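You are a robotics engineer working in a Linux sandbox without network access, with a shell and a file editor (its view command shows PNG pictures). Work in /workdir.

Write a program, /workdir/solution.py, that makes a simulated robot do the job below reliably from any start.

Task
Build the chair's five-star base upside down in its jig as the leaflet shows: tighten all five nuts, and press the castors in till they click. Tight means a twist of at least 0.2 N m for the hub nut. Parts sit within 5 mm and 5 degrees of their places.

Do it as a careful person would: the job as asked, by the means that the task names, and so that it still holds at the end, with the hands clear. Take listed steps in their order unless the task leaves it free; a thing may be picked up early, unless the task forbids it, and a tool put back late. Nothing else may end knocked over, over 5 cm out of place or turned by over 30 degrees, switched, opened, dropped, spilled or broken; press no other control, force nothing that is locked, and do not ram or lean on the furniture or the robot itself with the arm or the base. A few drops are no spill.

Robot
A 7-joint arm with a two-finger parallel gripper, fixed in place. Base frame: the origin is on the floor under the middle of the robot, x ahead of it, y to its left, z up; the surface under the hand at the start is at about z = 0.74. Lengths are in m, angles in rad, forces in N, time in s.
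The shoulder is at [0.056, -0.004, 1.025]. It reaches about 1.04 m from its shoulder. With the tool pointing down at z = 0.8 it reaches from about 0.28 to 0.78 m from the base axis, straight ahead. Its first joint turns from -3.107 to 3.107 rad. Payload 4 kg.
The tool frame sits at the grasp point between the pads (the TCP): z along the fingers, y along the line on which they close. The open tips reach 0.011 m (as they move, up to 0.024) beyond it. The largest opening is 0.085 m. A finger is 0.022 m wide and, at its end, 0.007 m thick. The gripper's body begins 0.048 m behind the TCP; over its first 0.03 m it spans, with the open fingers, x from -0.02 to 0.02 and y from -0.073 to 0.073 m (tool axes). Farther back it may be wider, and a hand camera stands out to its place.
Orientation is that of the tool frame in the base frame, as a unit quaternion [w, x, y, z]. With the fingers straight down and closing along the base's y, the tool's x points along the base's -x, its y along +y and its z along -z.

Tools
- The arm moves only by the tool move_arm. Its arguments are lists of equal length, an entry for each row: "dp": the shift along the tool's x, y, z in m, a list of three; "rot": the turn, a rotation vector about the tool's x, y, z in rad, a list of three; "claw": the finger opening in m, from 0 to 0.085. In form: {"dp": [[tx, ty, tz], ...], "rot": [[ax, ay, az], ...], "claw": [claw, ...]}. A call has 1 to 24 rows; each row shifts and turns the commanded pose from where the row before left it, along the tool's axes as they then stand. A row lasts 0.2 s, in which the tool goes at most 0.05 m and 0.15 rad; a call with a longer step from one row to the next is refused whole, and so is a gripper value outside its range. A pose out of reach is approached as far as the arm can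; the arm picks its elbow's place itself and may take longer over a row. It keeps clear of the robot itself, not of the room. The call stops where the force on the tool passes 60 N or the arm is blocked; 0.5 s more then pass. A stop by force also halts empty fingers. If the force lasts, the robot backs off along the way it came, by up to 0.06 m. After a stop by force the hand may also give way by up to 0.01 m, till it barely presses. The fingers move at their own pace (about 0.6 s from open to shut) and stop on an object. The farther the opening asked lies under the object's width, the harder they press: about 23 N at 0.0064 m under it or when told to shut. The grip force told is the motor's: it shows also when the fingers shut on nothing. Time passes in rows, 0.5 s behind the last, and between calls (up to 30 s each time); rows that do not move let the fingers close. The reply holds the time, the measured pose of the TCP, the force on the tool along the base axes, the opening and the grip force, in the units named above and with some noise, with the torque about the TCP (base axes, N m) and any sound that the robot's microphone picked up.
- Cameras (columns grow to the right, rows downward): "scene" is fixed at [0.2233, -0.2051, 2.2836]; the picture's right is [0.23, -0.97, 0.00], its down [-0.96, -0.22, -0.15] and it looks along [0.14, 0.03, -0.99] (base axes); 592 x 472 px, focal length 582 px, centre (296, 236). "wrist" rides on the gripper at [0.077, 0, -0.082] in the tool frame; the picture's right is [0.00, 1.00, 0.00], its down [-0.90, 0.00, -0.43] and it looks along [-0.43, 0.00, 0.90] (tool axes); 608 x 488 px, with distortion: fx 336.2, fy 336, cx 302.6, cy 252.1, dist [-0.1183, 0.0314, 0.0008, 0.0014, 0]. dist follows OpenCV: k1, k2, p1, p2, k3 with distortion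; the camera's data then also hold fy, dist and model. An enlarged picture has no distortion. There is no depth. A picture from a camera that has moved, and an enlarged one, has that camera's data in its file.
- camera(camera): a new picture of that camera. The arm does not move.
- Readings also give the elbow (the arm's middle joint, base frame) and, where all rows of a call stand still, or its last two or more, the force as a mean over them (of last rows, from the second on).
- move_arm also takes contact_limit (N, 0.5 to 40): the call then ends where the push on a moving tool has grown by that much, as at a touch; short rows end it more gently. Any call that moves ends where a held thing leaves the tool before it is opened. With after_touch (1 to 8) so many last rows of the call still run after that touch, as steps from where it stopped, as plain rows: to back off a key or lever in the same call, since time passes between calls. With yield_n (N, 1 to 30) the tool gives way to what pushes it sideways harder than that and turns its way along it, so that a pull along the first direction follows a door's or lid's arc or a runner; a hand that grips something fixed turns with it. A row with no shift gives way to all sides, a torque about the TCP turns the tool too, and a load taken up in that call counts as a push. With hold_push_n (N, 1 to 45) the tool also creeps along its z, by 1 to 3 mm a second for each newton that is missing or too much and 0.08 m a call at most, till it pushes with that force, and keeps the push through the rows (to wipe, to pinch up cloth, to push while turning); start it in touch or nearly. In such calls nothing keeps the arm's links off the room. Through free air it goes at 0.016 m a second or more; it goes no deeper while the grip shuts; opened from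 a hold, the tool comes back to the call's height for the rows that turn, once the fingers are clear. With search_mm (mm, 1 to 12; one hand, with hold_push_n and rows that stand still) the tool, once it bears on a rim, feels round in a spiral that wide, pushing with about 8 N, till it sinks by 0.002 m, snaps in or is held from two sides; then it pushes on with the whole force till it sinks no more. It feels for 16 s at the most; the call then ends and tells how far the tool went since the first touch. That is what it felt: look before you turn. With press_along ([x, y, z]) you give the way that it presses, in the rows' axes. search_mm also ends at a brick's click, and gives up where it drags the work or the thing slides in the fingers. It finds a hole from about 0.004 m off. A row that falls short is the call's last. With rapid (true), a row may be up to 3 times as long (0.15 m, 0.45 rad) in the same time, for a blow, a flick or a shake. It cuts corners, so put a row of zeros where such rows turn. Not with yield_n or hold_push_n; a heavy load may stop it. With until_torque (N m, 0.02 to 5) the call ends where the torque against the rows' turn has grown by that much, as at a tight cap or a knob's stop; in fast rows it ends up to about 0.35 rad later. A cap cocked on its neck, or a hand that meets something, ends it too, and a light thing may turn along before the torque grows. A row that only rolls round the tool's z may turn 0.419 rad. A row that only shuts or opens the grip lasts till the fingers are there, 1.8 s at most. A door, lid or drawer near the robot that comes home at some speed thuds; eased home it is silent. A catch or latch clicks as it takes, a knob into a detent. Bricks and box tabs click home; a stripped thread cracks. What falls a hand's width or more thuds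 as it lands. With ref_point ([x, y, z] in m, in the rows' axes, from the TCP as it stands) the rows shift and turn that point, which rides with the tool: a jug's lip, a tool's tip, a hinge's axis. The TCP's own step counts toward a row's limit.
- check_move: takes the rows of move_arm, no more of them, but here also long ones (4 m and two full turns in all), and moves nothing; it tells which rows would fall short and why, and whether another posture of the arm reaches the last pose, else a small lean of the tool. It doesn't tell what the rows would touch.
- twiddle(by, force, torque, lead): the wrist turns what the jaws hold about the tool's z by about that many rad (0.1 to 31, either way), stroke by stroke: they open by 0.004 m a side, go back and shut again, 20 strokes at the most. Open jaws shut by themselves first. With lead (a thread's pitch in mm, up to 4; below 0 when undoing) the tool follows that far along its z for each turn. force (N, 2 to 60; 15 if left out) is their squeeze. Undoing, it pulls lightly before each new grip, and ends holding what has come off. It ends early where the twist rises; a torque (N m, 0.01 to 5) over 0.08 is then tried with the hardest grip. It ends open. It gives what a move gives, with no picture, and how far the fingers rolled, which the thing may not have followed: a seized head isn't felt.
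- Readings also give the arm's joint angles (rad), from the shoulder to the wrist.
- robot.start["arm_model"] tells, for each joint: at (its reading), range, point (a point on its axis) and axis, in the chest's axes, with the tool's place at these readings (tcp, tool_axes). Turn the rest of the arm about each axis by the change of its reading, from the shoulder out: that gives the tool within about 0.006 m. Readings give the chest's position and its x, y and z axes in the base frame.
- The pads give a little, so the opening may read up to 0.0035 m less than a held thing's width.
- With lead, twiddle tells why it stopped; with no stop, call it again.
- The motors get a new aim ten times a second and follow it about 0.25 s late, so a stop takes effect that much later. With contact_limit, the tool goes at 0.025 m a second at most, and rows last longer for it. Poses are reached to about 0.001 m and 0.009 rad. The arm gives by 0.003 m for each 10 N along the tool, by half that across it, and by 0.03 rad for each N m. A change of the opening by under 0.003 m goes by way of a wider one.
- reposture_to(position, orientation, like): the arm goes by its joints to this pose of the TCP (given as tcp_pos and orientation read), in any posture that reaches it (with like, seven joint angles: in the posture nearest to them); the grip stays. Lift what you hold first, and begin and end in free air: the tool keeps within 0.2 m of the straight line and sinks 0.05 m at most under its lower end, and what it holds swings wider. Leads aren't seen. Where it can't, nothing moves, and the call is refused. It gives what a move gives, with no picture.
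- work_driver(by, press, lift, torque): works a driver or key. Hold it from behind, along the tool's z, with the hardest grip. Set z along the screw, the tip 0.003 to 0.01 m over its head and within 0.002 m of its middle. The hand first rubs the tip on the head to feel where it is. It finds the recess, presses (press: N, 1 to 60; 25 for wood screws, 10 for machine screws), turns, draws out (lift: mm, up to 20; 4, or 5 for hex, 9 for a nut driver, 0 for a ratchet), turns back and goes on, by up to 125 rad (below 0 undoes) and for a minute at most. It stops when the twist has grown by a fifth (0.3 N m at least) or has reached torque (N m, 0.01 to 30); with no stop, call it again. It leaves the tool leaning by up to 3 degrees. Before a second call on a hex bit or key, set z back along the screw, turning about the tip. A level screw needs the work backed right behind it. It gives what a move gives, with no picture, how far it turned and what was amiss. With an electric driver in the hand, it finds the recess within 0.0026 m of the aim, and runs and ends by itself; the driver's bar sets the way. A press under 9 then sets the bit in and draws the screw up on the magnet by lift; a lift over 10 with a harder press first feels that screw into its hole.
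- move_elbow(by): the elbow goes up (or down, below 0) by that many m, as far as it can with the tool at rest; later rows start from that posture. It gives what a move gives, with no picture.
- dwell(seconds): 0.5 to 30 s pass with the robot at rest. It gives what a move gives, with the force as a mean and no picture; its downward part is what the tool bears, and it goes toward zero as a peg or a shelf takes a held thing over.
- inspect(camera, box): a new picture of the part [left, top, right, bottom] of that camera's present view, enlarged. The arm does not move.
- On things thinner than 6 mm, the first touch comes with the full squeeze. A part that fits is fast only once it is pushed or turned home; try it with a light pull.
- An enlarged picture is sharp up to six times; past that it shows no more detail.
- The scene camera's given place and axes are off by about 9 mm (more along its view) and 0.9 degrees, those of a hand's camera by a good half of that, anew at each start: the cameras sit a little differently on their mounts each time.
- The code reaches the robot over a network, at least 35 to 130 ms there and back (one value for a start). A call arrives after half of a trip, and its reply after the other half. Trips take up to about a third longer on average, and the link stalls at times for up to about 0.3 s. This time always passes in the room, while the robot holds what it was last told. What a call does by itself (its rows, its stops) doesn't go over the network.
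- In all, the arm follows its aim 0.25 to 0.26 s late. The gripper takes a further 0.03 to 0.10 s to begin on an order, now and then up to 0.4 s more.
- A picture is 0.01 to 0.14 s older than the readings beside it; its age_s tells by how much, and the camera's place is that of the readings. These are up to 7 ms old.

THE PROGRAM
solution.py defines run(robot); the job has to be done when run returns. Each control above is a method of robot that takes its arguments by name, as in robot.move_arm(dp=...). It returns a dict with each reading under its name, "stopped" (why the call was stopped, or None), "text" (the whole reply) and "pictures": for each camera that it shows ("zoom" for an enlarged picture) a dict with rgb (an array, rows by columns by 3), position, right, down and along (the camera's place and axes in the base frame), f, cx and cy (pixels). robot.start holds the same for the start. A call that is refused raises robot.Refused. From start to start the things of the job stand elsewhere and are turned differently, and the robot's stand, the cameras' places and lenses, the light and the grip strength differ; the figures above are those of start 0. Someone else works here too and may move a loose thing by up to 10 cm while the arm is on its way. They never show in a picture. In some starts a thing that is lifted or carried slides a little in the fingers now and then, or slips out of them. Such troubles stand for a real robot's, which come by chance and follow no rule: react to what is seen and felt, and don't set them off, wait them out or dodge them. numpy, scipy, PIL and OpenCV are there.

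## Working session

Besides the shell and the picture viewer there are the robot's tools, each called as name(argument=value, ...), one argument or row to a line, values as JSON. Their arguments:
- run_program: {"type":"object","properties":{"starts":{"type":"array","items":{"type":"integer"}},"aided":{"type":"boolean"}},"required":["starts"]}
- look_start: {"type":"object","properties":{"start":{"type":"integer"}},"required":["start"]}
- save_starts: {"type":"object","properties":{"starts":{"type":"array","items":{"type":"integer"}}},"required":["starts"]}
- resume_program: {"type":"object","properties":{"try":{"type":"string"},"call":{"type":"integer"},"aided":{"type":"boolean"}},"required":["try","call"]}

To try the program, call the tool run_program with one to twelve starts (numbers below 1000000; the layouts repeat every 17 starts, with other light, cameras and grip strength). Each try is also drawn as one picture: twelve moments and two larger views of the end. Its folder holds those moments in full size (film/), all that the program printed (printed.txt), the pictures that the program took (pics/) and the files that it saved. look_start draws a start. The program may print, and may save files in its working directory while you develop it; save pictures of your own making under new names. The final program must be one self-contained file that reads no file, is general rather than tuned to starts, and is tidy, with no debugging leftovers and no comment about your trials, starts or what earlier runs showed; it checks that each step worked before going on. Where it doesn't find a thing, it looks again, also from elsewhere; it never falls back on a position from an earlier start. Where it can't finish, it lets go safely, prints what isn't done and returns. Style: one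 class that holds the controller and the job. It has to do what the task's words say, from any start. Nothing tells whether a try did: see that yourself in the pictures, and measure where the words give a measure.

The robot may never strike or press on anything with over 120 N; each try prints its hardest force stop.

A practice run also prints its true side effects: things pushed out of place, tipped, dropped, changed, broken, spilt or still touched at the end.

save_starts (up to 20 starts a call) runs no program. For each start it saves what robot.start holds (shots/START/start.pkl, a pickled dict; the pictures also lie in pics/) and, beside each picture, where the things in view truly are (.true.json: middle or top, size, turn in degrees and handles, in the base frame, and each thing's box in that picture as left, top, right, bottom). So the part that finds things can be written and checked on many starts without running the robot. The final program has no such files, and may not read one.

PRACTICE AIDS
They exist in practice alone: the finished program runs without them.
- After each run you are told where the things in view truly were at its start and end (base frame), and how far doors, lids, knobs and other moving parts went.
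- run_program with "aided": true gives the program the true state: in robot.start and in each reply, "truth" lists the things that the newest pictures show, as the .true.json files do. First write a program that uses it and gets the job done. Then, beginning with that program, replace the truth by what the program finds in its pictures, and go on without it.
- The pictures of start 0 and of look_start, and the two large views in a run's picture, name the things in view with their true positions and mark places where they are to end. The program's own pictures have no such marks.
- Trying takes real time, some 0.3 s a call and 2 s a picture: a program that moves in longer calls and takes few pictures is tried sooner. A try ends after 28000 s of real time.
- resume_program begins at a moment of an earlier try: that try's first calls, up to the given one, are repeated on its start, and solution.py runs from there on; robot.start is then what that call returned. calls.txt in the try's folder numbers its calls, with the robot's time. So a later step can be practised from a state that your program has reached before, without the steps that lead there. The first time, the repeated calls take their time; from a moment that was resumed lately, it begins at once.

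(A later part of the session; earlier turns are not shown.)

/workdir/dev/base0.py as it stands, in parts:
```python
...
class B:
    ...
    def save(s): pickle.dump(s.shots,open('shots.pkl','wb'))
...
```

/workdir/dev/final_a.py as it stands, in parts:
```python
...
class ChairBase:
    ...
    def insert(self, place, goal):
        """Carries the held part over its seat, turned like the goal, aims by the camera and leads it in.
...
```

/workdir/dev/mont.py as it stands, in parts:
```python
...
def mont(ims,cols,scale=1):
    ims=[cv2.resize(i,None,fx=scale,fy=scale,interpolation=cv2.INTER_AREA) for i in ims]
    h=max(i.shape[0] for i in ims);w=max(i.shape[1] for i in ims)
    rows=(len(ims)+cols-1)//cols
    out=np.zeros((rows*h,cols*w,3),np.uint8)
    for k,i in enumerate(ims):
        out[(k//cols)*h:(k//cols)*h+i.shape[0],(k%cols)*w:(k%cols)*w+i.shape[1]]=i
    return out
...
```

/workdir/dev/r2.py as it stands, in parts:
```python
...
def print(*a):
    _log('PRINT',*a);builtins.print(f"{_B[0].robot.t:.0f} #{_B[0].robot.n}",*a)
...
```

run_program(
  starts=[52,53,54,55,56,57,58,59,60,61,62,63],
)

```text
start 52: the program ran to its end; ended at 2154 s after 834 calls; force stops 0; side effects: none; picture: runs/033_start52/film.png
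truly, at the start (base frame, m): base hub middle [0.714, -0.505, 0.769], turned -118.0 degrees; clamp plate middle [0.483, -0.634, 0.751], turned -85.0 degrees; chair leg middle [0.353, 0.34, 0.759], turned 87.0 degrees; chair leg middle [0.448, 0.337, 0.759], turned 87.0 degrees; chair leg middle [0.521, 0.273, 0.759], turned 91.0 degrees; chair leg middle [0.614, 0.27, 0.759], turned 97.0 degrees; chair leg middle [0.737, 0.243, 0.759], turned 60.0 degrees; hub nut middle [0.413, 0.03, 0.747], turned -100.0 degrees; twin castor middle [0.33, -0.367, 0.791], turned -5.0 degrees; hub nut middle [0.293, 0.018, 0.747], turned -126.0 degrees; twin castor middle [0.33, -0.445, 0.791], turned 0.0 degrees; hub nut middle [0.384, -0.025, 0.747], turned -101.0 degrees; twin castor middle [0.33, -0.523, 0.791], turned 5.0 degrees; hub nut middle [0.394, 0.162, 0.747], turned -69.0 degrees; twin castor middle [0.33, -0.607, 0.791], turned -5.0 degrees; hub nut middle [0.296, 0.251, 0.747], turned -78.0 degrees
truly, at the end (base frame, m): base hub middle [0.573, -0.157, 0.782], turned -18.0 degrees; clamp plate middle [0.573, -0.156, 0.803], turned -18.0 degrees; chair leg middle [0.407, -0.151, 0.779], turned -180.0 degrees; chair leg middle [0.524, 0.011, 0.779], turned 108.0 degrees; chair leg middle [0.524, -0.31, 0.779], turned -108.0 degrees; chair leg middle [0.712, -0.051, 0.779], turned 36.0 degrees; chair leg middle [0.711, -0.248, 0.779], turned -36.0 degrees; hub nut middle [0.509, -0.15, 0.805], turned -154.0 degrees; twin castor middle [0.289, -0.152, 0.821], turned -179.0 degrees; hub nut middle [0.555, -0.212, 0.805], turned -176.0 degrees; twin castor middle [0.488, 0.123, 0.821], turned 107.0 degrees; hub nut middle [0.555, -0.087, 0.805], turned -141.0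 degrees; twin castor middle [0.488, -0.423, 0.821], turned -108.0 degrees; hub nut middle [0.629, -0.11, 0.805], turned -149.0 degrees; twin castor middle [0.807, 0.019, 0.821], turned 36.0 degrees; hub nut middle [0.629, -0.188, 0.805], turned 156.0 degrees
nut: the nut slipped out of the fingers
The base is built.

start 53: the program ran to its end; ended at 2207 s after 895 calls; force stops 0; side effects: none; picture: runs/033_start53/film.png
truly, at the start (base frame, m): base hub middle [0.723, -0.332, 0.769], turned -113.0 degrees; clamp plate middle [0.485, -0.383, 0.751], turned -99.0 degrees; chair leg middle [0.369, 0.531, 0.759], turned 87.0 degrees; chair leg middle [0.424, 0.507, 0.759], turned 90.0 degrees; chair leg middle [0.511, 0.524, 0.759], turned 88.0 degrees; chair leg middle [0.606, 0.396, 0.759], turned 84.0 degrees; chair leg middle [0.734, 0.39, 0.759], turned 97.0 degrees; hub nut middle [0.311, 0.136, 0.747], turned -96.0 degrees; twin castor middle [0.33, -0.167, 0.791], turned -5.0 degrees; hub nut middle [0.409, 0.113, 0.747], turned -83.0 degrees; twin castor middle [0.33, -0.245, 0.791], turned 0.0 degrees; hub nut middle [0.301, 0.286, 0.747], turned -58.0 degrees; twin castor middle [0.33, -0.323, 0.791], turned 5.0 degrees; hub nut middle [0.341, 0.351, 0.747], turned -74.0 degrees; twin castor middle [0.33, -0.407, 0.791], turned -5.0 degrees; hub nut middle [0.308, 0.412, 0.747], turned -67.0 degrees
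truly, at the end (base frame, m): base hub middle [0.568, 0.05, 0.782], turned -91.0 degrees; clamp plate middle [0.573, 0.042, 0.803], turned -19.0 degrees; chair leg middle [0.407, 0.049, 0.779], turned -180.0 degrees; chair leg middle [0.522, -0.11, 0.779], turned -108.0 degrees; chair leg middle [0.71, -0.05, 0.779], turned -36.0 degrees; chair leg middle [0.523, 0.209, 0.779], turned 108.0 degrees; chair leg middle [0.712, 0.147, 0.779], turned 36.0 degrees; hub nut middle [0.554, -0.013, 0.805], turned -145.0 degrees; twin castor middle [0.289, 0.048, 0.821], turned -180.0 degrees; hub nut middle [0.556, 0.113, 0.805], turned -114.0 degrees; twin castor middle [0.485, -0.223, 0.821], turned -108.0 degrees; hub nut middle [0.628, 0.01, 0.805], turned -128.0 degrees; twin castor middle [0.486, 0.321, 0.821], turned 109.0 degrees; hub nut middle [0.509, 0.051, 0.805], turned -179.0 degrees; twin castor middle [0.805, -0.12, 0.821], turned -36.0 degrees; hub nut middle [0.629, 0.088, 0.805], turned -143.0 degrees
nut: the nut slipped out of the fingers
The base is built.

start 54: the program ran to its end; ended at 2206 s after 870 calls; force stops 0; side effects: none; picture: runs/033_start54/film.png
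truly, at the start (base frame, m): base hub middle [0.699, -0.484, 0.769], turned -72.0 degrees; clamp plate middle [0.481, -0.608, 0.751], turned -96.0 degrees; chair leg middle [0.362, 0.307, 0.759], turned 89.0 degrees; chair leg middle [0.464, 0.307, 0.759], turned 85.0 degrees; chair leg middle [0.527, 0.317, 0.759], turned 87.0 degrees; chair leg middle [0.603, 0.325, 0.759], turned 99.0 degrees; chair leg middle [0.736, 0.287, 0.759], turned 86.0 degrees; hub nut middle [0.354, -0.073, 0.747], turned -100.0 degrees; twin castor middle [0.33, -0.367, 0.791], turned -5.0 degrees; hub nut middle [0.384, 0.03, 0.747], turned -67.0 degrees; twin castor middle [0.33, -0.445, 0.791], turned 0.0 degrees; hub nut middle [0.434, 0.018, 0.747], turned -88.0 degrees; twin castor middle [0.33, -0.523, 0.791], turned 5.0 degrees; hub nut middle [0.334, 0.02, 0.747], turned -68.0 degrees; twin castor middle [0.33, -0.607, 0.791], turned -5.0 degrees; hub nut middle [0.32, 0.122, 0.747], turned -114.0 degrees
truly, at the end (base frame, m): base hub middle [0.567, -0.15, 0.782], turned -90.0 degrees; clamp plate middle [0.567, -0.15, 0.803], turned -90.0 degrees; chair leg middle [0.406, -0.15, 0.779], turned -180.0 degrees; chair leg middle [0.522, 0.01, 0.779], turned 108.0 degrees; chair leg middle [0.523, -0.309, 0.779], turned -108.0 degrees; chair leg middle [0.711, -0.052, 0.779], turned 36.0 degrees; chair leg middle [0.711, -0.248, 0.779], turned -36.0 degrees; hub nut middle [0.628, -0.189, 0.805], turned -102.0 degrees; twin castor middle [0.288, -0.151, 0.821], turned -179.0 degrees; hub nut middle [0.509, -0.15, 0.805], turned -121.0 degrees; twin castor middle [0.486, 0.123, 0.821], turned 108.0 degrees; hub nut middle [0.628, -0.112, 0.805], turned -162.0 degrees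; twin castor middle [0.487, -0.422, 0.821], turned -108.0 degrees; hub nut middle [0.554, -0.213, 0.805], turned -113.0 degrees; twin castor middle [0.807, 0.018, 0.821], turned 36.0 degrees; hub nut middle [0.555, -0.087, 0.805], turned -171.0 degrees
hub: the hub slipped out of the fingers
The base is built.

start 55: the program ran to its end; ended at 2169 s after 850 calls; force stops 0; side effects: none; picture: runs/033_start55/film.png
truly, at the start (base frame, m): base hub middle [0.813, -0.327, 0.769], turned -53.0 degrees; clamp plate middle [0.528, -0.405, 0.751], turned -91.0 degrees; chair leg middle [0.39, 0.55, 0.759], turned 84.0 degrees; chair leg middle [0.467, 0.484, 0.759], turned 86.0 degrees; chair leg middle [0.551, 0.479, 0.759], turned 87.0 degrees; chair leg middle [0.615, 0.481, 0.759], turned 86.0 degrees; chair leg middle [0.708, 0.535, 0.759], turned 91.0 degrees; hub nut middle [0.378, 0.282, 0.747], turned -100.0 degrees; twin castor middle [0.33, -0.167, 0.791], turned -5.0 degrees; hub nut middle [0.359, 0.194, 0.747], turned -120.0 degrees; twin castor middle [0.33, -0.245, 0.791], turned 0.0 degrees; hub nut middle [0.307, 0.23, 0.747], turned -129.0 degrees; twin castor middle [0.33, -0.323, 0.791], turned 5.0 degrees; hub nut middle [0.272, 0.335, 0.747], turned -96.0 degrees; twin castor middle [0.33, -0.407, 0.791], turned -5.0 degrees; hub nut middle [0.362, 0.399, 0.747], turned -80.0 degrees
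truly, at the end (base frame, m): base hub middle [0.567, 0.05, 0.782], turned -90.0 degrees; clamp plate middle [0.572, 0.042, 0.803], turned -18.0 degrees; chair leg middle [0.523, -0.11, 0.779], turned -108.0 degrees; chair leg middle [0.406, 0.05, 0.779], turned -180.0 degrees; chair leg middle [0.522, 0.209, 0.779], turned 108.0 degrees; chair leg middle [0.711, -0.048, 0.779], turned -36.0 degrees; chair leg middle [0.71, 0.149, 0.779], turned 35.0 degrees; hub nut middle [0.509, 0.05, 0.805], turned -172.0 degrees; twin castor middle [0.288, 0.05, 0.821], turned 180.0 degrees; hub nut middle [0.554, 0.113, 0.805], turned -178.0 degrees; twin castor middle [0.487, -0.222, 0.821], turned -108.0 degrees; hub nut middle [0.555, -0.012, 0.805], turned 150.0 degrees; twin castor middle [0.486, 0.322, 0.821], turned 108.0 degrees; hub nut middle [0.628, 0.012, 0.805], turned 169.0 degrees; twin castor middle [0.807, -0.117, 0.821], turned -35.0 degrees; hub nut middle [0.628, 0.09, 0.805], turned -148.0 degrees
leg: the fingers met something on their way to the leg
The base is built.

start 56: the program ran to its end; ended at 2130 s after 821 calls; force stops 0; side effects: none; picture: runs/033_start56/film.png
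truly, at the start (base frame, m): base hub middle [0.771, -0.504, 0.769], turned -58.0 degrees; clamp plate middle [0.513, -0.626, 0.751], turned -85.0 degrees; chair leg middle [0.356, 0.315, 0.759], turned 89.0 degrees; chair leg middle [0.414, 0.314, 0.759], turned 90.0 degrees; chair leg middle [0.529, 0.279, 0.759], turned 84.0 degrees; chair leg middle [0.619, 0.259, 0.759], turned 91.0 degrees; chair leg middle [0.704, 0.281, 0.759], turned 88.0 degrees; hub nut middle [0.3, -0.059, 0.747], turned -70.0 degrees; twin castor middle [0.33, -0.367, 0.791], turned -5.0 degrees; hub nut middle [0.373, -0.023, 0.747], turned -90.0 degrees; twin castor middle [0.33, -0.445, 0.791], turned 0.0 degrees; hub nut middle [0.377, 0.164, 0.747], turned -124.0 degrees; twin castor middle [0.33, -0.523, 0.791], turned 5.0 degrees; hub nut middle [0.279, 0.059, 0.747], turned -111.0 degrees; twin castor middle [0.33, -0.607, 0.791], turned -5.0 degrees; hub nut middle [0.281, 0.124, 0.747], turned -111.0 degrees
truly, at the end (base frame, m): base hub middle [0.581, -0.155, 0.782], turned 54.0 degrees; clamp plate middle [0.573, -0.158, 0.803], turned -18.0 degrees; chair leg middle [0.408, -0.151, 0.779], turned -180.0 degrees; chair leg middle [0.523, 0.009, 0.779], turned 109.0 degrees; chair leg middle [0.523, -0.31, 0.779], turned -108.0 degrees; chair leg middle [0.711, -0.053, 0.779], turned 36.0 degrees; chair leg middle [0.711, -0.25, 0.779], turned -36.0 degrees; hub nut middle [0.555, -0.087, 0.805], turned -81.0 degrees; twin castor middle [0.29, -0.152, 0.821], turned -179.0 degrees; hub nut middle [0.509, -0.15, 0.805], turned -166.0 degrees; twin castor middle [0.486, 0.121, 0.821], turned 108.0 degrees; hub nut middle [0.629, -0.112, 0.805], turned 152.0 degrees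; twin castor middle [0.487, -0.423, 0.821], turned -107.0 degrees; hub nut middle [0.555, -0.213, 0.805], turned -177.0 degrees; twin castor middle [0.807, 0.016, 0.821], turned 35.0 degrees; hub nut middle [0.628, -0.19, 0.805], turned -164.0 degrees
The base is built.

start 57: the program ran to its end; ended at 3000 s after 1255 calls; force stops 0; side effects: none; picture: runs/033_start57/film.png
truly, at the start (base frame, m): base hub middle [0.781, -0.45, 0.769], turned -66.0 degrees; clamp plate middle [0.52, -0.483, 0.751], turned -75.0 degrees; chair leg middle [0.36, 0.404, 0.759], turned 88.0 degrees; chair leg middle [0.444, 0.373, 0.759], turned 100.0 degrees; chair leg middle [0.53, 0.393, 0.759], turned 84.0 degrees; chair leg middle [0.611, 0.305, 0.759], turned 80.0 degrees; chair leg middle [0.807, 0.378, 0.759], turned 63.0 degrees; hub nut middle [0.373, 0.142, 0.747], turned -89.0 degrees; twin castor middle [0.33, -0.267, 0.791], turned -5.0 degrees; hub nut middle [0.356, 0.071, 0.747], turned -78.0 degrees; twin castor middle [0.33, -0.345, 0.791], turned 0.0 degrees; hub nut middle [0.278, 0.106, 0.747], turned -91.0 degrees; twin castor middle [0.33, -0.423, 0.791], turned 5.0 degrees; hub nut middle [0.346, 0.241, 0.747], turned -100.0 degrees; twin castor middle [0.33, -0.507, 0.791], turned -5.0 degrees; hub nut middle [0.294, 0.198, 0.747], turned -94.0 degrees
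truly, at the end (base frame, m): base hub middle [0.581, -0.055, 0.782], turned 54.0 degrees; clamp plate middle [0.573, -0.058, 0.803], turned -18.0 degrees; chair leg middle [0.406, -0.052, 0.779], turned -180.0 degrees; chair leg middle [0.523, 0.109, 0.779], turned 108.0 degrees; chair leg middle [0.522, -0.211, 0.779], turned -108.0 degrees; chair leg middle [0.711, 0.048, 0.779], turned 36.0 degrees; chair leg middle [0.71, -0.15, 0.779], turned -36.0 degrees; hub nut middle [0.509, -0.051, 0.805], turned -120.0 degrees; twin castor middle [0.487, 0.222, 0.821], turned 109.0 degrees; hub nut middle [0.554, 0.012, 0.805], turned -113.0 degrees; twin castor middle [0.288, -0.052, 0.821], turned -179.0 degrees; hub nut middle [0.554, -0.113, 0.805], turned 165.0 degrees; twin castor middle [0.485, -0.324, 0.821], turned -108.0 degrees; hub nut middle [0.628, -0.012, 0.805], turned -149.0 degrees; twin castor middle [0.807, 0.118, 0.821], turned 36.0 degrees; hub nut middle [0.628, -0.09, 0.805], turned 174.0 degrees
castor: the castor is not home
castor: the castor slipped out of the fingers
castor: the castor did not click in
castor: the castor did not go in
castor: the castor did not go in
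castor: the castor did not click in
The base is built.

start 58: the program ran to its end; ended at 2086 s after 788 calls; force stops 0; side effects: none; picture: runs/033_start58/film.png
truly, at the start (base frame, m): base hub middle [0.705, -0.451, 0.769], turned -87.0 degrees; clamp plate middle [0.499, -0.644, 0.751], turned -92.0 degrees; chair leg middle [0.393, 0.304, 0.759], turned 86.0 degrees; chair leg middle [0.459, 0.306, 0.759], turned 96.0 degrees; chair leg middle [0.535, 0.326, 0.759], turned 99.0 degrees; chair leg middle [0.626, 0.316, 0.759], turned 86.0 degrees; chair leg middle [0.695, 0.317, 0.759], turned 91.0 degrees; hub nut middle [0.379, 0.083, 0.747], turned -114.0 degrees; twin castor middle [0.33, -0.367, 0.791], turned -5.0 degrees; hub nut middle [0.422, -0.077, 0.747], turned -68.0 degrees; twin castor middle [0.33, -0.445, 0.791], turned 0.0 degrees; hub nut middle [0.382, -0.026, 0.747], turned -59.0 degrees; twin castor middle [0.33, -0.523, 0.791], turned 5.0 degrees; hub nut middle [0.399, 0.033, 0.747], turned -71.0 degrees; twin castor middle [0.33, -0.607, 0.791], turned -5.0 degrees; hub nut middle [0.314, 0.183, 0.747], turned -126.0 degrees
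truly, at the end (base frame, m): base hub middle [0.567, -0.15, 0.782], turned -90.0 degrees; clamp plate middle [0.572, -0.157, 0.803], turned -18.0 degrees; chair leg middle [0.408, -0.15, 0.779], turned -180.0 degrees; chair leg middle [0.523, 0.009, 0.779], turned 108.0 degrees; chair leg middle [0.523, -0.31, 0.779], turned -108.0 degrees; chair leg middle [0.711, -0.052, 0.779], turned 36.0 degrees; chair leg middle [0.711, -0.249, 0.779], turned -36.0 degrees; hub nut middle [0.628, -0.189, 0.805], turned 179.0 degrees; twin castor middle [0.289, -0.15, 0.821], turned -179.0 degrees; hub nut middle [0.628, -0.112, 0.805], turned -86.0 degrees; twin castor middle [0.485, 0.121, 0.821], turned 109.0 degrees; hub nut middle [0.555, -0.087, 0.805], turned -89.0 degrees; twin castor middle [0.487, -0.423, 0.821], turned -108.0 degrees; hub nut middle [0.509, -0.15, 0.805], turned -139.0 degrees; twin castor middle [0.807, 0.017, 0.821], turned 36.0 degrees; hub nut middle [0.554, -0.213, 0.805], turned 154.0 degrees
leg: the leg slipped out of the fingers
The base is built.

start 59: the program ran to its end; ended at 2129 s after 808 calls; force stops 0; side effects: none; picture: runs/033_start59/film.png
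truly, at the start (base frame, m): base hub middle [0.736, -0.555, 0.769], turned -108.0 degrees; clamp plate middle [0.485, -0.566, 0.751], turned -91.0 degrees; chair leg middle [0.38, 0.2, 0.759], turned 79.0 degrees; chair leg middle [0.466, 0.278, 0.759], turned 93.0 degrees; chair leg middle [0.552, 0.343, 0.759], turned 87.0 degrees; chair leg middle [0.621, 0.269, 0.759], turned 96.0 degrees; chair leg middle [0.681, 0.325, 0.759], turned 92.0 degrees; hub nut middle [0.407, 0.033, 0.747], turned -117.0 degrees; twin castor middle [0.33, -0.367, 0.791], turned -5.0 degrees; twin castor middle [0.33, -0.445, 0.791], turned 0.0 degrees; hub nut middle [0.283, 0.096, 0.747], turned -84.0 degrees; twin castor middle [0.33, -0.523, 0.791], turned 5.0 degrees; hub nut middle [0.272, 0.151, 0.747], turned -82.0 degrees; twin castor middle [0.33, -0.607, 0.791], turned -5.0 degrees; hub nut middle [0.277, 0.227, 0.747], turned -100.0 degrees; twin castor middle [0.33, -0.685, 0.791], turned 0.0 degrees
truly, at the end (base frame, m): base hub middle [0.573, -0.157, 0.782], turned -19.0 degrees; clamp plate middle [0.573, -0.156, 0.803], turned -19.0 degrees; chair leg middle [0.407, -0.151, 0.779], turned -179.0 degrees; chair leg middle [0.524, 0.01, 0.779], turned 108.0 degrees; chair leg middle [0.522, -0.31, 0.779], turned -108.0 degrees; chair leg middle [0.712, -0.052, 0.779], turned 36.0 degrees; chair leg middle [0.711, -0.249, 0.779], turned -36.0 degrees; hub nut middle [0.629, -0.112, 0.805], turned -160.0 degrees; twin castor middle [0.288, -0.152, 0.821], turned -179.0 degrees; hub nut middle [0.628, -0.189, 0.805], turned -109.0 degrees; twin castor middle [0.487, 0.122, 0.821], turned 108.0 degrees; hub nut middle [0.554, -0.213, 0.805], turned -151.0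 degrees; twin castor middle [0.486, -0.422, 0.821], turned -108.0 degrees; hub nut middle [0.556, -0.087, 0.805], turned -127.0 degrees; twin castor middle [0.807, 0.017, 0.821], turned 36.0 degrees; hub nut middle [0.509, -0.149, 0.805], turned 178.0 degrees
The base is built.

start 60: the program ran to its end; ended at 2366 s after 953 calls; force stops 0; side effects: none; picture: runs/033_start60/film.png
truly, at the start (base frame, m): base hub middle [0.772, -0.503, 0.769], turned -117.0 degrees; clamp plate middle [0.501, -0.559, 0.751], turned -66.0 degrees; chair leg middle [0.369, 0.224, 0.759], turned 85.0 degrees; chair leg middle [0.468, 0.284, 0.759], turned 93.0 degrees; chair leg middle [0.539, 0.33, 0.759], turned 97.0 degrees; chair leg middle [0.618, 0.193, 0.759], turned 85.0 degrees; chair leg middle [0.735, 0.178, 0.759], turned 85.0 degrees; hub nut middle [0.409, 0.051, 0.747], turned -76.0 degrees; twin castor middle [0.33, -0.367, 0.791], turned -5.0 degrees; hub nut middle [0.387, -0.021, 0.747], turned -57.0 degrees; twin castor middle [0.33, -0.445, 0.791], turned 0.0 degrees; hub nut middle [0.279, 0.089, 0.747], turned -93.0 degrees; twin castor middle [0.33, -0.523, 0.791], turned 5.0 degrees; hub nut middle [0.28, 0.045, 0.747], turned -101.0 degrees; twin castor middle [0.33, -0.607, 0.791], turned -5.0 degrees; hub nut middle [0.312, 0.257, 0.747], turned -87.0 degrees
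truly, at the end (base frame, m): base hub middle [0.573, -0.157, 0.782], turned -18.0 degrees; clamp plate middle [0.573, -0.157, 0.803], turned -18.0 degrees; chair leg middle [0.408, -0.15, 0.779], turned 180.0 degrees; chair leg middle [0.524, 0.009, 0.779], turned 108.0 degrees; chair leg middle [0.524, -0.31, 0.779], turned -108.0 degrees; chair leg middle [0.711, -0.051, 0.779], turned 36.0 degrees; chair leg middle [0.712, -0.248, 0.779], turned -36.0 degrees; hub nut middle [0.509, -0.15, 0.805], turned -125.0 degrees; twin castor middle [0.289, -0.149, 0.821], turned -180.0 degrees; hub nut middle [0.629, -0.189, 0.805], turned -74.0 degrees; twin castor middle [0.486, 0.121, 0.821], turned 108.0 degrees; hub nut middle [0.555, -0.087, 0.805], turned -142.0 degrees; twin castor middle [0.487, -0.422, 0.821], turned -108.0 degrees; hub nut middle [0.555, -0.213, 0.805], turned -147.0 degrees; twin castor middle [0.806, 0.019, 0.821], turned 37.0 degrees; hub nut middle [0.629, -0.111, 0.805], turned -178.0 degrees
leg: the leg is not home
The base is built.

start 61: the program ran to its end; ended at 2257 s after 913 calls; force stops 0; side effects: none; picture: runs/033_start61/film.png
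truly, at the start (base frame, m): base hub middle [0.715, -0.514, 0.769], turned -75.0 degrees; clamp plate middle [0.486, -0.645, 0.751], turned -102.0 degrees; chair leg middle [0.39, 0.307, 0.759], turned 86.0 degrees; chair leg middle [0.472, 0.272, 0.759], turned 90.0 degrees; chair leg middle [0.555, 0.312, 0.759], turned 90.0 degrees; chair leg middle [0.609, 0.261, 0.759], turned 90.0 degrees; chair leg middle [0.76, 0.173, 0.759], turned 68.0 degrees; hub nut middle [0.422, 0.096, 0.747], turned -76.0 degrees; twin castor middle [0.33, -0.367, 0.791], turned -5.0 degrees; hub nut middle [0.374, 0.146, 0.747], turned -74.0 degrees; twin castor middle [0.33, -0.445, 0.791], turned 0.0 degrees; hub nut middle [0.306, 0.035, 0.747], turned -109.0 degrees; twin castor middle [0.33, -0.523, 0.791], turned 5.0 degrees; hub nut middle [0.297, 0.114, 0.747], turned -91.0 degrees; twin castor middle [0.33, -0.607, 0.791], turned -5.0 degrees; hub nut middle [0.316, 0.174, 0.747], turned -75.0 degrees
truly, at the end (base frame, m): base hub middle [0.573, -0.143, 0.782], turned -163.0 degrees; clamp plate middle [0.572, -0.143, 0.803], turned -163.0 degrees; chair leg middle [0.407, -0.15, 0.779], turned -180.0 degrees; chair leg middle [0.523, 0.011, 0.779], turned 108.0 degrees; chair leg middle [0.522, -0.309, 0.779], turned -108.0 degrees; chair leg middle [0.711, -0.052, 0.779], turned 36.0 degrees; chair leg middle [0.71, -0.249, 0.779], turned -36.0 degrees; hub nut middle [0.629, -0.112, 0.805], turned -145.0 degrees; twin castor middle [0.288, -0.151, 0.821], turned 179.0 degrees; hub nut middle [0.509, -0.149, 0.805], turned -157.0 degrees; twin castor middle [0.486, 0.123, 0.821], turned 108.0 degrees; hub nut middle [0.554, -0.212, 0.805], turned -166.0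 degrees; twin castor middle [0.485, -0.422, 0.821], turned -108.0 degrees; hub nut middle [0.555, -0.087, 0.805], turned -137.0 degrees; twin castor middle [0.806, 0.017, 0.821], turned 36.0 degrees; hub nut middle [0.628, -0.189, 0.805], turned -132.0 degrees
clamp plate: the fingers closed to 0.000 m and not on the clamp plate
nut: the nut slipped out of the fingers
The base is built.

start 62: the program ran to its end; ended at 2124 s after 840 calls; force stops 0; side effects: none; picture: runs/033_start62/film.png
truly, at the start (base frame, m): base hub middle [0.818, -0.33, 0.769], turned -112.0 degrees; clamp plate middle [0.543, -0.444, 0.751], turned -82.0 degrees; chair leg middle [0.372, 0.499, 0.759], turned 100.0 degrees; chair leg middle [0.449, 0.54, 0.759], turned 93.0 degrees; chair leg middle [0.515, 0.53, 0.759], turned 91.0 degrees; chair leg middle [0.595, 0.501, 0.759], turned 101.0 degrees; chair leg middle [0.762, 0.442, 0.759], turned 114.0 degrees; hub nut middle [0.39, 0.212, 0.747], turned -125.0 degrees; twin castor middle [0.33, -0.167, 0.791], turned -5.0 degrees; hub nut middle [0.442, 0.15, 0.747], turned -86.0 degrees; twin castor middle [0.33, -0.245, 0.791], turned 0.0 degrees; hub nut middle [0.304, 0.173, 0.747], turned -123.0 degrees; twin castor middle [0.33, -0.323, 0.791], turned 5.0 degrees; hub nut middle [0.285, 0.321, 0.747], turned -57.0 degrees; twin castor middle [0.33, -0.407, 0.791], turned -5.0 degrees; hub nut middle [0.388, 0.297, 0.747], turned -63.0 degrees
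truly, at the end (base frame, m): base hub middle [0.573, 0.057, 0.782], turned -162.0 degrees; clamp plate middle [0.572, 0.042, 0.803], turned -18.0 degrees; chair leg middle [0.407, 0.049, 0.779], turned -180.0 degrees; chair leg middle [0.523, -0.11, 0.779], turned -108.0 degrees; chair leg middle [0.523, 0.208, 0.779], turned 108.0 degrees; chair leg middle [0.711, -0.05, 0.779], turned -36.0 degrees; chair leg middle [0.711, 0.148, 0.779], turned 37.0 degrees; hub nut middle [0.629, 0.011, 0.805], turned 167.0 degrees; twin castor middle [0.289, 0.049, 0.821], turned -179.0 degrees; hub nut middle [0.51, 0.049, 0.805], turned -127.0 degrees; twin castor middle [0.487, -0.223, 0.821], turned -108.0 degrees; hub nut middle [0.555, -0.013, 0.805], turned -169.0 degrees; twin castor middle [0.486, 0.321, 0.821], turned 108.0 degrees; hub nut middle [0.555, 0.112, 0.805], turned -128.0 degrees; twin castor middle [0.807, -0.119, 0.821], turned -36.0 degrees; hub nut middle [0.629, 0.088, 0.805], turned -118.0 degrees
leg: the fingers closed to 0.000 m and not on the leg
The base is built.

start 63: the program ran to its end; ended at 2242 s after 980 calls; force stops 0; side effects: none; picture: runs/033_start63/film.png
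truly, at the start (base frame, m): base hub middle [0.77, -0.51, 0.769], turned -72.0 degrees; clamp plate middle [0.525, -0.564, 0.751], turned -85.0 degrees; chair leg middle [0.383, 0.337, 0.759], turned 99.0 degrees; chair leg middle [0.461, 0.309, 0.759], turned 85.0 degrees; chair leg middle [0.526, 0.347, 0.759], turned 87.0 degrees; chair leg middle [0.618, 0.179, 0.759], turned 87.0 degrees; chair leg middle [0.685, 0.204, 0.759], turned 87.0 degrees; hub nut middle [0.381, -0.036, 0.747], turned -74.0 degrees; twin castor middle [0.33, -0.367, 0.791], turned -5.0 degrees; hub nut middle [0.427, 0.134, 0.747], turned -60.0 degrees; twin castor middle [0.33, -0.445, 0.791], turned 0.0 degrees; hub nut middle [0.328, -0.049, 0.747], turned -69.0 degrees; twin castor middle [0.33, -0.523, 0.791], turned 5.0 degrees; hub nut middle [0.34, 0.067, 0.747], turned -96.0 degrees; twin castor middle [0.33, -0.607, 0.791], turned -5.0 degrees; hub nut middle [0.289, 0.081, 0.747], turned -55.0 degrees
truly, at the end (base frame, m): base hub middle [0.572, -0.143, 0.782], turned -162.0 degrees; clamp plate middle [0.572, -0.157, 0.803], turned -18.0 degrees; chair leg middle [0.407, -0.15, 0.779], turned -180.0 degrees; chair leg middle [0.523, 0.011, 0.779], turned 108.0 degrees; chair leg middle [0.522, -0.31, 0.779], turned -108.0 degrees; chair leg middle [0.71, -0.05, 0.779], turned 36.0 degrees; chair leg middle [0.711, -0.249, 0.779], turned -36.0 degrees; hub nut middle [0.509, -0.15, 0.805], turned -122.0 degrees; twin castor middle [0.288, -0.151, 0.821], turned -179.0 degrees; hub nut middle [0.628, -0.111, 0.805], turned -122.0 degrees; twin castor middle [0.488, 0.124, 0.821], turned 107.0 degrees; hub nut middle [0.554, -0.087, 0.805], turned -108.0 degrees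; twin castor middle [0.485, -0.422, 0.821], turned -108.0 degrees; hub nut middle [0.628, -0.188, 0.805], turned -140.0 degrees; twin castor middle [0.805, 0.02, 0.821], turned 37.0 degrees; hub nut middle [0.554, -0.212, 0.805], turned -119.0 degrees
The base is built.
```

```bash
cd /workdir; cmp solution.py dev/final_a.py && echo same; ls runs/033_start57 runs/033_start57/film; for s in $(seq 52 63); do f=runs/033_start$s; echo "$s: $(wc -l < $f/calls.txt) calls"; done; head -5 runs/033_start57/calls.txt | cut -c1-300; cat runs/033_start57/printed.txt; cat dev/tr.py; cat dev/res.py
```

```text
same
runs/033_start57:
calls.txt
film
film.png
pics
printed.txt
solution.py

runs/033_start57/film:
00_0s.png
01_50s.png
02_137s.png
03_212s.png
04_329s.png
05_505s.png
06_859s.png
07_1167s.png
08_1515s.png
09_1924s.png
10_2504s.png
11_3000s.png
52: 834 calls
53: 895 calls
54: 870 calls
55: 850 calls
56: 821 calls
57: 1255 calls
58: 788 calls
59: 808 calls
60: 953 calls
61: 913 calls
62: 840 calls
63: 980 calls
1 7.2 s move_arm
2 9.9 s move_arm
3 10.0 s camera
4 12.7 s move_arm
5 12.8 s camera
castor: the castor is not home
castor: the castor slipped out of the fingers
castor: the castor did not click in
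castor: the castor did not go in
castor: the castor did not go in
castor: the castor did not click in
The base is built.
import sys,pickle,numpy as np
np.set_printoptions(precision=3,suppress=True,linewidth=200)
st=pickle.load(open(f'runs/{sys.argv[1]}/state.pkl','rb'))
for n,k,t,p,q,j,F,w,kw,text in st['trace']:
    if int(sys.argv[2])<=n<=int(sys.argv[3]) and k!='camera':
        print(n,k[:4],t,np.array(p),np.array(j).round(2),F,w,len(kw.get('dp',[])),np.sum(kw['dp'],0) if 'dp' in kw else '',np.sum(kw['rot'],0) if 'dp' in kw else '', text if len(sys.argv)>4 else '')
# res.py RUN EVENT [LIMIT] -> solution.py that goes on from just after that locate event; prints the call to resume at
import sys,pickle,base64,subprocess
st=pickle.load(open(f'runs/{sys.argv[1]}/state.pkl','rb'));e=st['events'][int(sys.argv[2])]
d=dict(cal=st['cal'],tint=st['tint'],fixed=st['fixed'],desk=st['desk'],e=e)
open('dev/r6.py','w').write(f'''
def run(robot):
    import base64
    d=pickle.loads(base64.b64decode({base64.b64encode(pickle.dumps(d))!r}))
    b=_setup(robot);e=d['e'];K={{k.name:k for k in (b.jig,b.fittings,b.rack,b.leaflet)+b.kinds}};R=lambda l:[thing_of(K[t[0]],*t[1:]) for t in l]
    b.correction,b.table_tint,b.fixed,b.desk=d['cal'],d['tint'],R(d['fixed']),ConvexHull(d['desk']);b.table=b.fixed[0].frame[2,3]
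    b.built=R(e['built']);b.loose=[t for t in R(e['loose']) if t.sure];kind=K[e['kind']];b.take_in(thing_of(kind,e['frame']))
    b.robot.limit=robot.start['t']+{sys.argv[3] if len(sys.argv)>3 else 400}
    {sys.argv[4] if len(sys.argv)>4 else 'pass'}
    try: b.build(kind);b.withdraw();print('end')
    except SystemExit as x: print(x)
    finally: _save(b)
''')
subprocess.run('python3 dev/build.py dev/r2.py dev/r6.py',shell=True)
print('resume at',st['calls'][e['pics'][1]-1],e['kind'])
```

View /workdir/runs/033_start57/film.png

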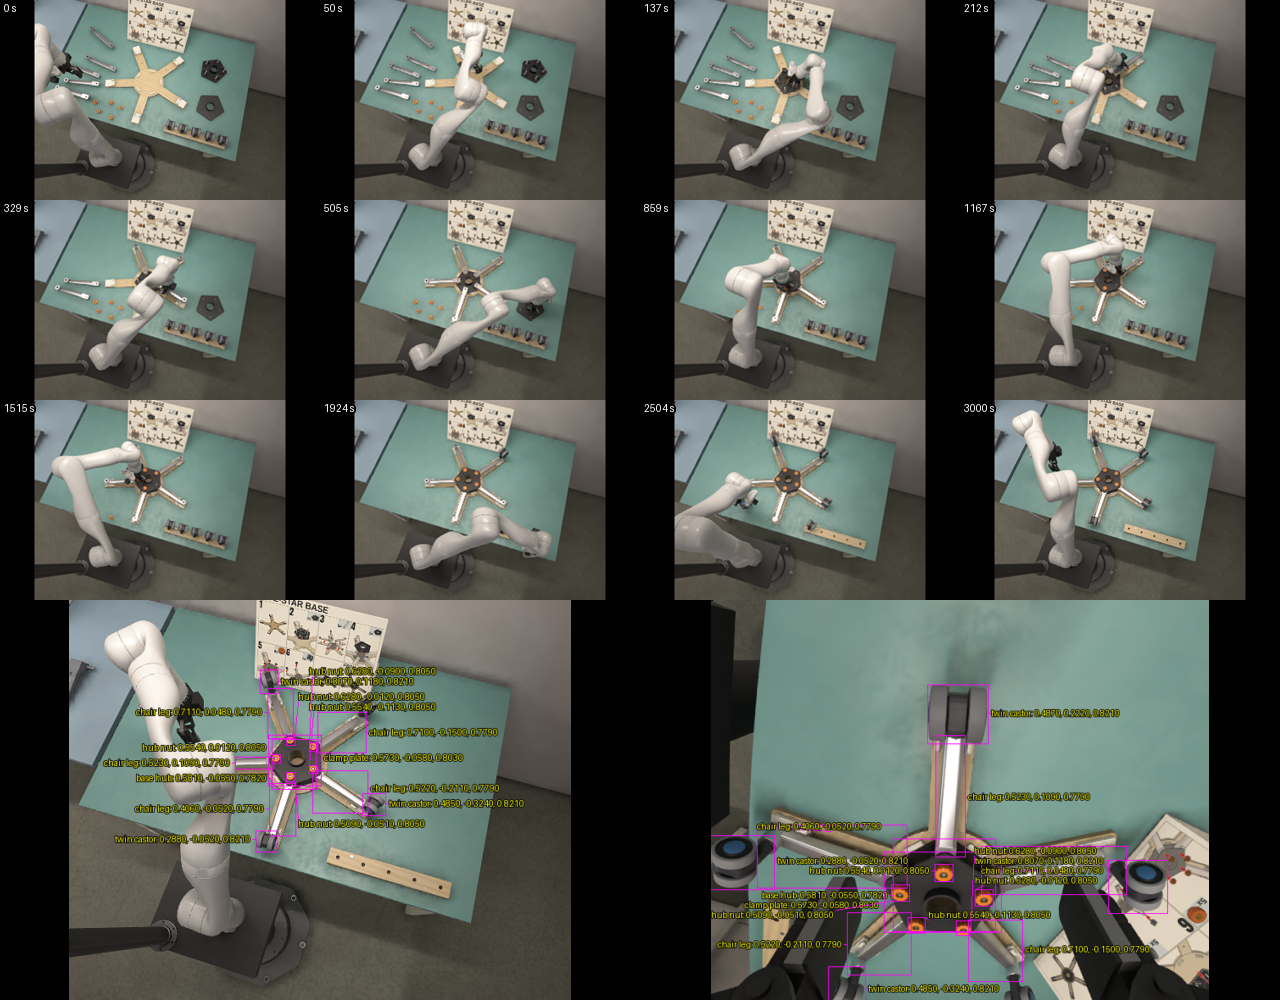

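```bash
cd /workdir; python3 - <<'E'
from PIL import Image, ImageDraw
import glob
ims=[]
for s in range(52,64):
    f=sorted(glob.glob(f'runs/033_start{s}/film/*.png'))[-1]
    im=Image.open(f).convert('RGB'); ims.append((s,im))
print(ims[0][1].size)
W,H=ims[0][1].size
M=Image.new('RGB',(4*440,3*360))
for k,(s,im) in enumerate(ims):
    c=im.resize((440,int(440*H/W)),Image.LANCZOS); ImageDraw.Draw(c).text((5,5),str(s),fill='yellow')
    M.paste(c,((k%4)*440,(k//4)*360))
M.save('dev/ends33.png')
E
ls runs/033_start57/pics | wc -l; ls runs/033_start57/pics | tail -8; sed -n '760,1255p' runs/033_start57/calls.txt | awk '{print $4}' | sort | uniq -c; tail -5 runs/033_start57/calls.txt
```

```text
(640, 400)
298
936_wrist.json
936_wrist.png
941_wrist.json
941_wrist.png
958_wrist.json
958_wrist.png
996_wrist.json
996_wrist.png
     66 camera
    425 move_arm
      5 move_elbow
1251 2995.8 s move_arm
1252 2995.9 s camera
1253 2997.2 s move_arm
1254 2998.5 s move_arm
1255 2999.8 s move_arm
```

View /workdir/dev/ends33.png

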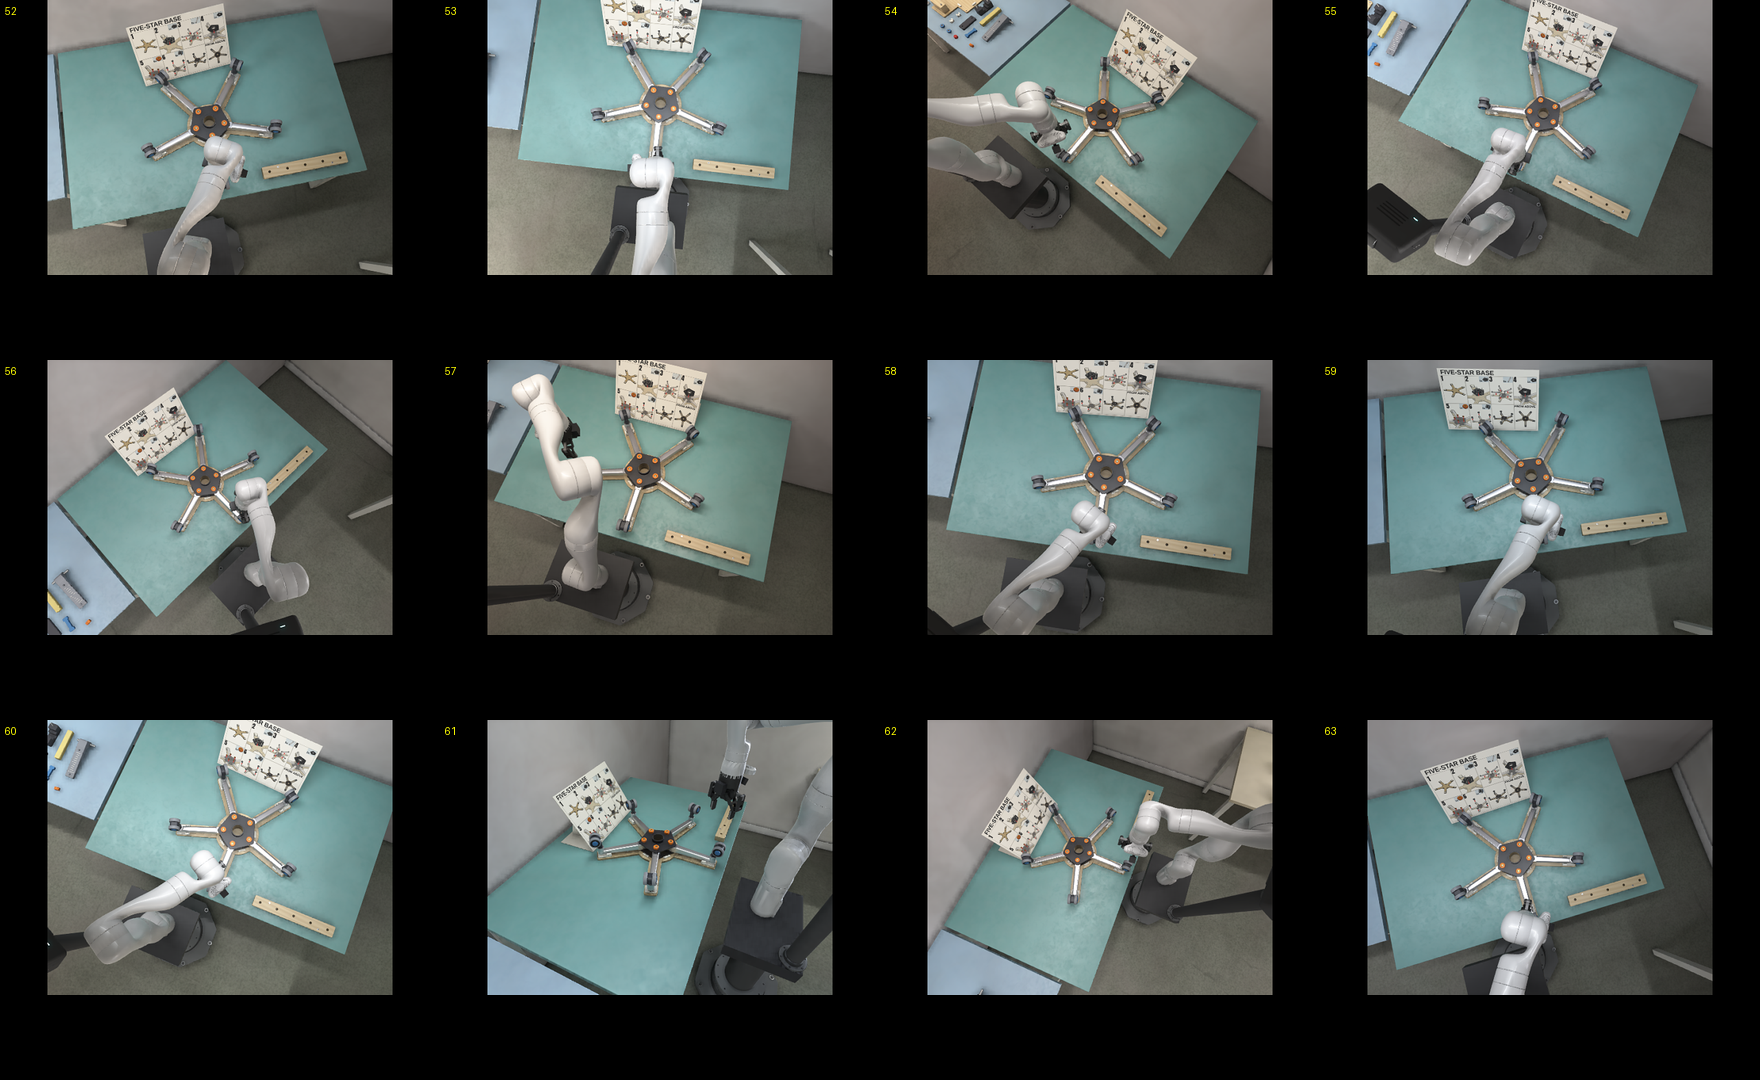

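```bash
cd /workdir; grep -n camera runs/033_start57/calls.txt | awk '$2>1800{printf "%s@%s ", $1,$2}' | sed 's/[0-9]*://g'; echo; ls runs/033_start57/pics | grep png | sort -n | tr '\n' ' '; echo; cat runs/033_start57/pics/936_wrist.json; cat dev/mont.py
```

```text
656@1832.5 659@1839.2 663@1850.3 679@1876.2 696@1902.3 699@1909.9 701@1914.7 717@1938.4 735@1966.2 738@1973.5 741@1983.7 752@2003.8 776@2037.1 779@2043.8 784@2049.7 787@2057.2 789@2060.1 791@2064.4 793@2068.6 795@2072.9 798@2107.3 836@2155.4 839@2162.2 842@2171.3 861@2196.7 864@2204.3 866@2207.8 868@2212.1 870@2216.3 872@2220.5 876@2257.1 893@2283.3 931@2340.2 940@2352.8 943@2360.3 945@2363.5 947@2367.8 949@2372.0 951@2376.3 954@2411.3 963@2426.7 965@2433.6 976@2449.6 979@2457.2 981@2460.1 983@2464.3 985@2468.6 988@2474.6 991@2507.8 1006@2528.2 1029@2568.5 1044@2603.0 1060@2638.2 1062@2644.6 1074@2659.2 1077@2666.6 1079@2669.8 1081@2674.1 1083@2678.3 1086@2684.1 1089@2715.0 1098@2730.6 1135@2794.6 1150@2811.3 1153@2818.9 1155@2822.1 1157@2826.2 1159@2830.4 1162@2836.4 1165@2870.3 1182@2892.4 1209@2927.5 1212@2934.6 1214@2939.0 1216@2941.2 1232@2963.9 1249@2989.2 1252@2995.9 
000_scene.png 000_wrist.png 004_wrist.png 007_wrist.png 009_wrist.png 012_wrist.png 014_wrist.png 019_wrist.png 022_wrist.png 024_wrist.png 027_wrist.png 029_wrist.png 032_wrist.png 038_wrist.png 044_wrist.png 065_wrist.png 094_wrist.png 098_wrist.png 102_wrist.png 119_wrist.png 134_wrist.png 141_wrist.png 144_wrist.png 146_wrist.png 157_wrist.png 168_wrist.png 174_wrist.png 178_wrist.png 181_wrist.png 197_wrist.png 209_wrist.png 212_wrist.png 226_wrist.png 233_wrist.png 236_wrist.png 238_wrist.png 255_wrist.png 272_wrist.png 279_wrist.png 282_wrist.png 285_wrist.png 302_wrist.png 317_wrist.png 324_wrist.png 327_wrist.png 330_wrist.png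 346_wrist.png 364_wrist.png 367_wrist.png 370_wrist.png 379_wrist.png 422_wrist.png 425_wrist.png 427_wrist.png 429_wrist.png 448_wrist.png 466_wrist.png 510_wrist.png 514_wrist.png 516_wrist.png 525_wrist.png 569_wrist.png 572_wrist.png 575_wrist.png 585_wrist.png 601_wrist.png 647_wrist.png 650_wrist.png 652_wrist.png 654_wrist.png 667_wrist.png 717_wrist.png 720_wrist.png 724_wrist.png 740_wrist.png 757_wrist.png 760_wrist.png 762_wrist.png 779_wrist.png 797_wrist.png 800_wrist.png 803_wrist.png 814_wrist.png 839_wrist.png 842_wrist.png 847_wrist.png 850_wrist.png 852_wrist.png 854_wrist.png 856_wrist.png 858_wrist.png 861_wrist.png 900_wrist.png 903_wrist.png 906_wrist.png 925_wrist.png 928_wrist.png 930_wrist.png 932_wrist.png 934_wrist.png 936_wrist.png 941_wrist.png 958_wrist.png 996_wrist.png 1005_wrist.png 1008_wrist.png 1010_wrist.png 1012_wrist.png 1015_wrist.png 1017_wrist.png 1020_wrist.png 1029_wrist.png 1031_wrist.png 1042_wrist.png 1045_wrist.png 1047_wrist.png 1049_wrist.png 1051_wrist.png 1054_wrist.png 1058_wrist.png 1073_wrist.png 1096_wrist.png 1111_wrist.png 1128_wrist.png 1130_wrist.png 1142_wrist.png 1145_wrist.png 1147_wrist.png 1149_wrist.png 1151_wrist.png 1154_wrist.png 1157_wrist.png 1166_wrist.png 1204_wrist.png 1219_wrist.png 1222_wrist.png 1224_wrist.png 1226_wrist.png 1228_wrist.png 1231_wrist.png 1234_wrist.png 1251_wrist.png 1279_wrist.png 1282_wrist.png 1284_wrist.png 1286_wrist.png 1302_wrist.png 1319_wrist.png 1322_wrist.png 
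{"position": [0.3447, -0.1874, 0.9834], "right": [-0.5014, 0.8652, -0.0009], "down": [0.6359, 0.3691, 0.6778], "along": [0.5867, 0.3393, -0.7353], "f": 336.2, "cx": 302.6, "cy": 252.1, "fy": 336.0, "dist": [-0.1183, 0.0314, 0.0008, 0.0014, 0], "model": "radial", "age_s": 0.021}import pickle,cv2,numpy as np,sys
def mont(ims,cols,scale=1):
    ims=[cv2.resize(i,None,fx=scale,fy=scale,interpolation=cv2.INTER_AREA) for i in ims]
    h=max(i.shape[0] for i in ims);w=max(i.shape[1] for i in ims)
    rows=(len(ims)+cols-1)//cols
    out=np.zeros((rows*h,cols*w,3),np.uint8)
    for k,i in enumerate(ims):
        out[(k//cols)*h:(k//cols)*h+i.shape[0],(k%cols)*w:(k%cols)*w+i.shape[1]]=i
    return out
if __name__=='__main__':
    for cam in('scene','wrist'):
        ims=[]
        for s in range(17):
            d=pickle.load(open(f'shots/{s}/start.pkl','rb'))
            im=d['pictures'][cam]['rgb'][:,:,::-1].copy()
            cv2.putText(im,str(s),(5,25),0,1,(0,0,255),2)
            ims.append(im)
            if cam=='scene': print(s,d['tcp_pos'],d['orientation'],d['joint angles'],d['chest position'],d['pictures']['scene']['position'],d['pictures']['scene']['f'],d['pictures']['wrist']['f'],d['pictures']['wrist']['rgb'].shape,d['pictures']['scene']['rgb'].shape)
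        cv2.imwrite(f'dev/{cam}_a.png',mont(ims[:9],3,0.9))
        cv2.imwrite(f'dev/{cam}_b.png',mont(ims[9:],3,0.9))
```

```bash
cd /workdir; python3 - <<'E'
import cv2,glob,sys,numpy as np
sys.path.insert(0,'dev')
from mont import mont
ns=sorted(int(f.split('/')[-1].split('_')[0]) for f in glob.glob('runs/033_start57/pics/*_wrist.png'))
def m(a,b,name):
    ims=[]
    for n in ns:
        if a<=n<=b:
            im=cv2.imread(f'runs/033_start57/pics/{n:03d}_wrist.png'); cv2.putText(im,str(n),(5,35),0,1.2,(0,255,255),3); ims.append(im)
    print(len(ims)); cv2.imwrite(name,mont(ims,6,0.5))
m(803,1010,'dev/v0.png'); m(1012,1160,'dev/v1.png'); m(1161,1400,'dev/v2.png')
E
```

```text
26
25
17
```

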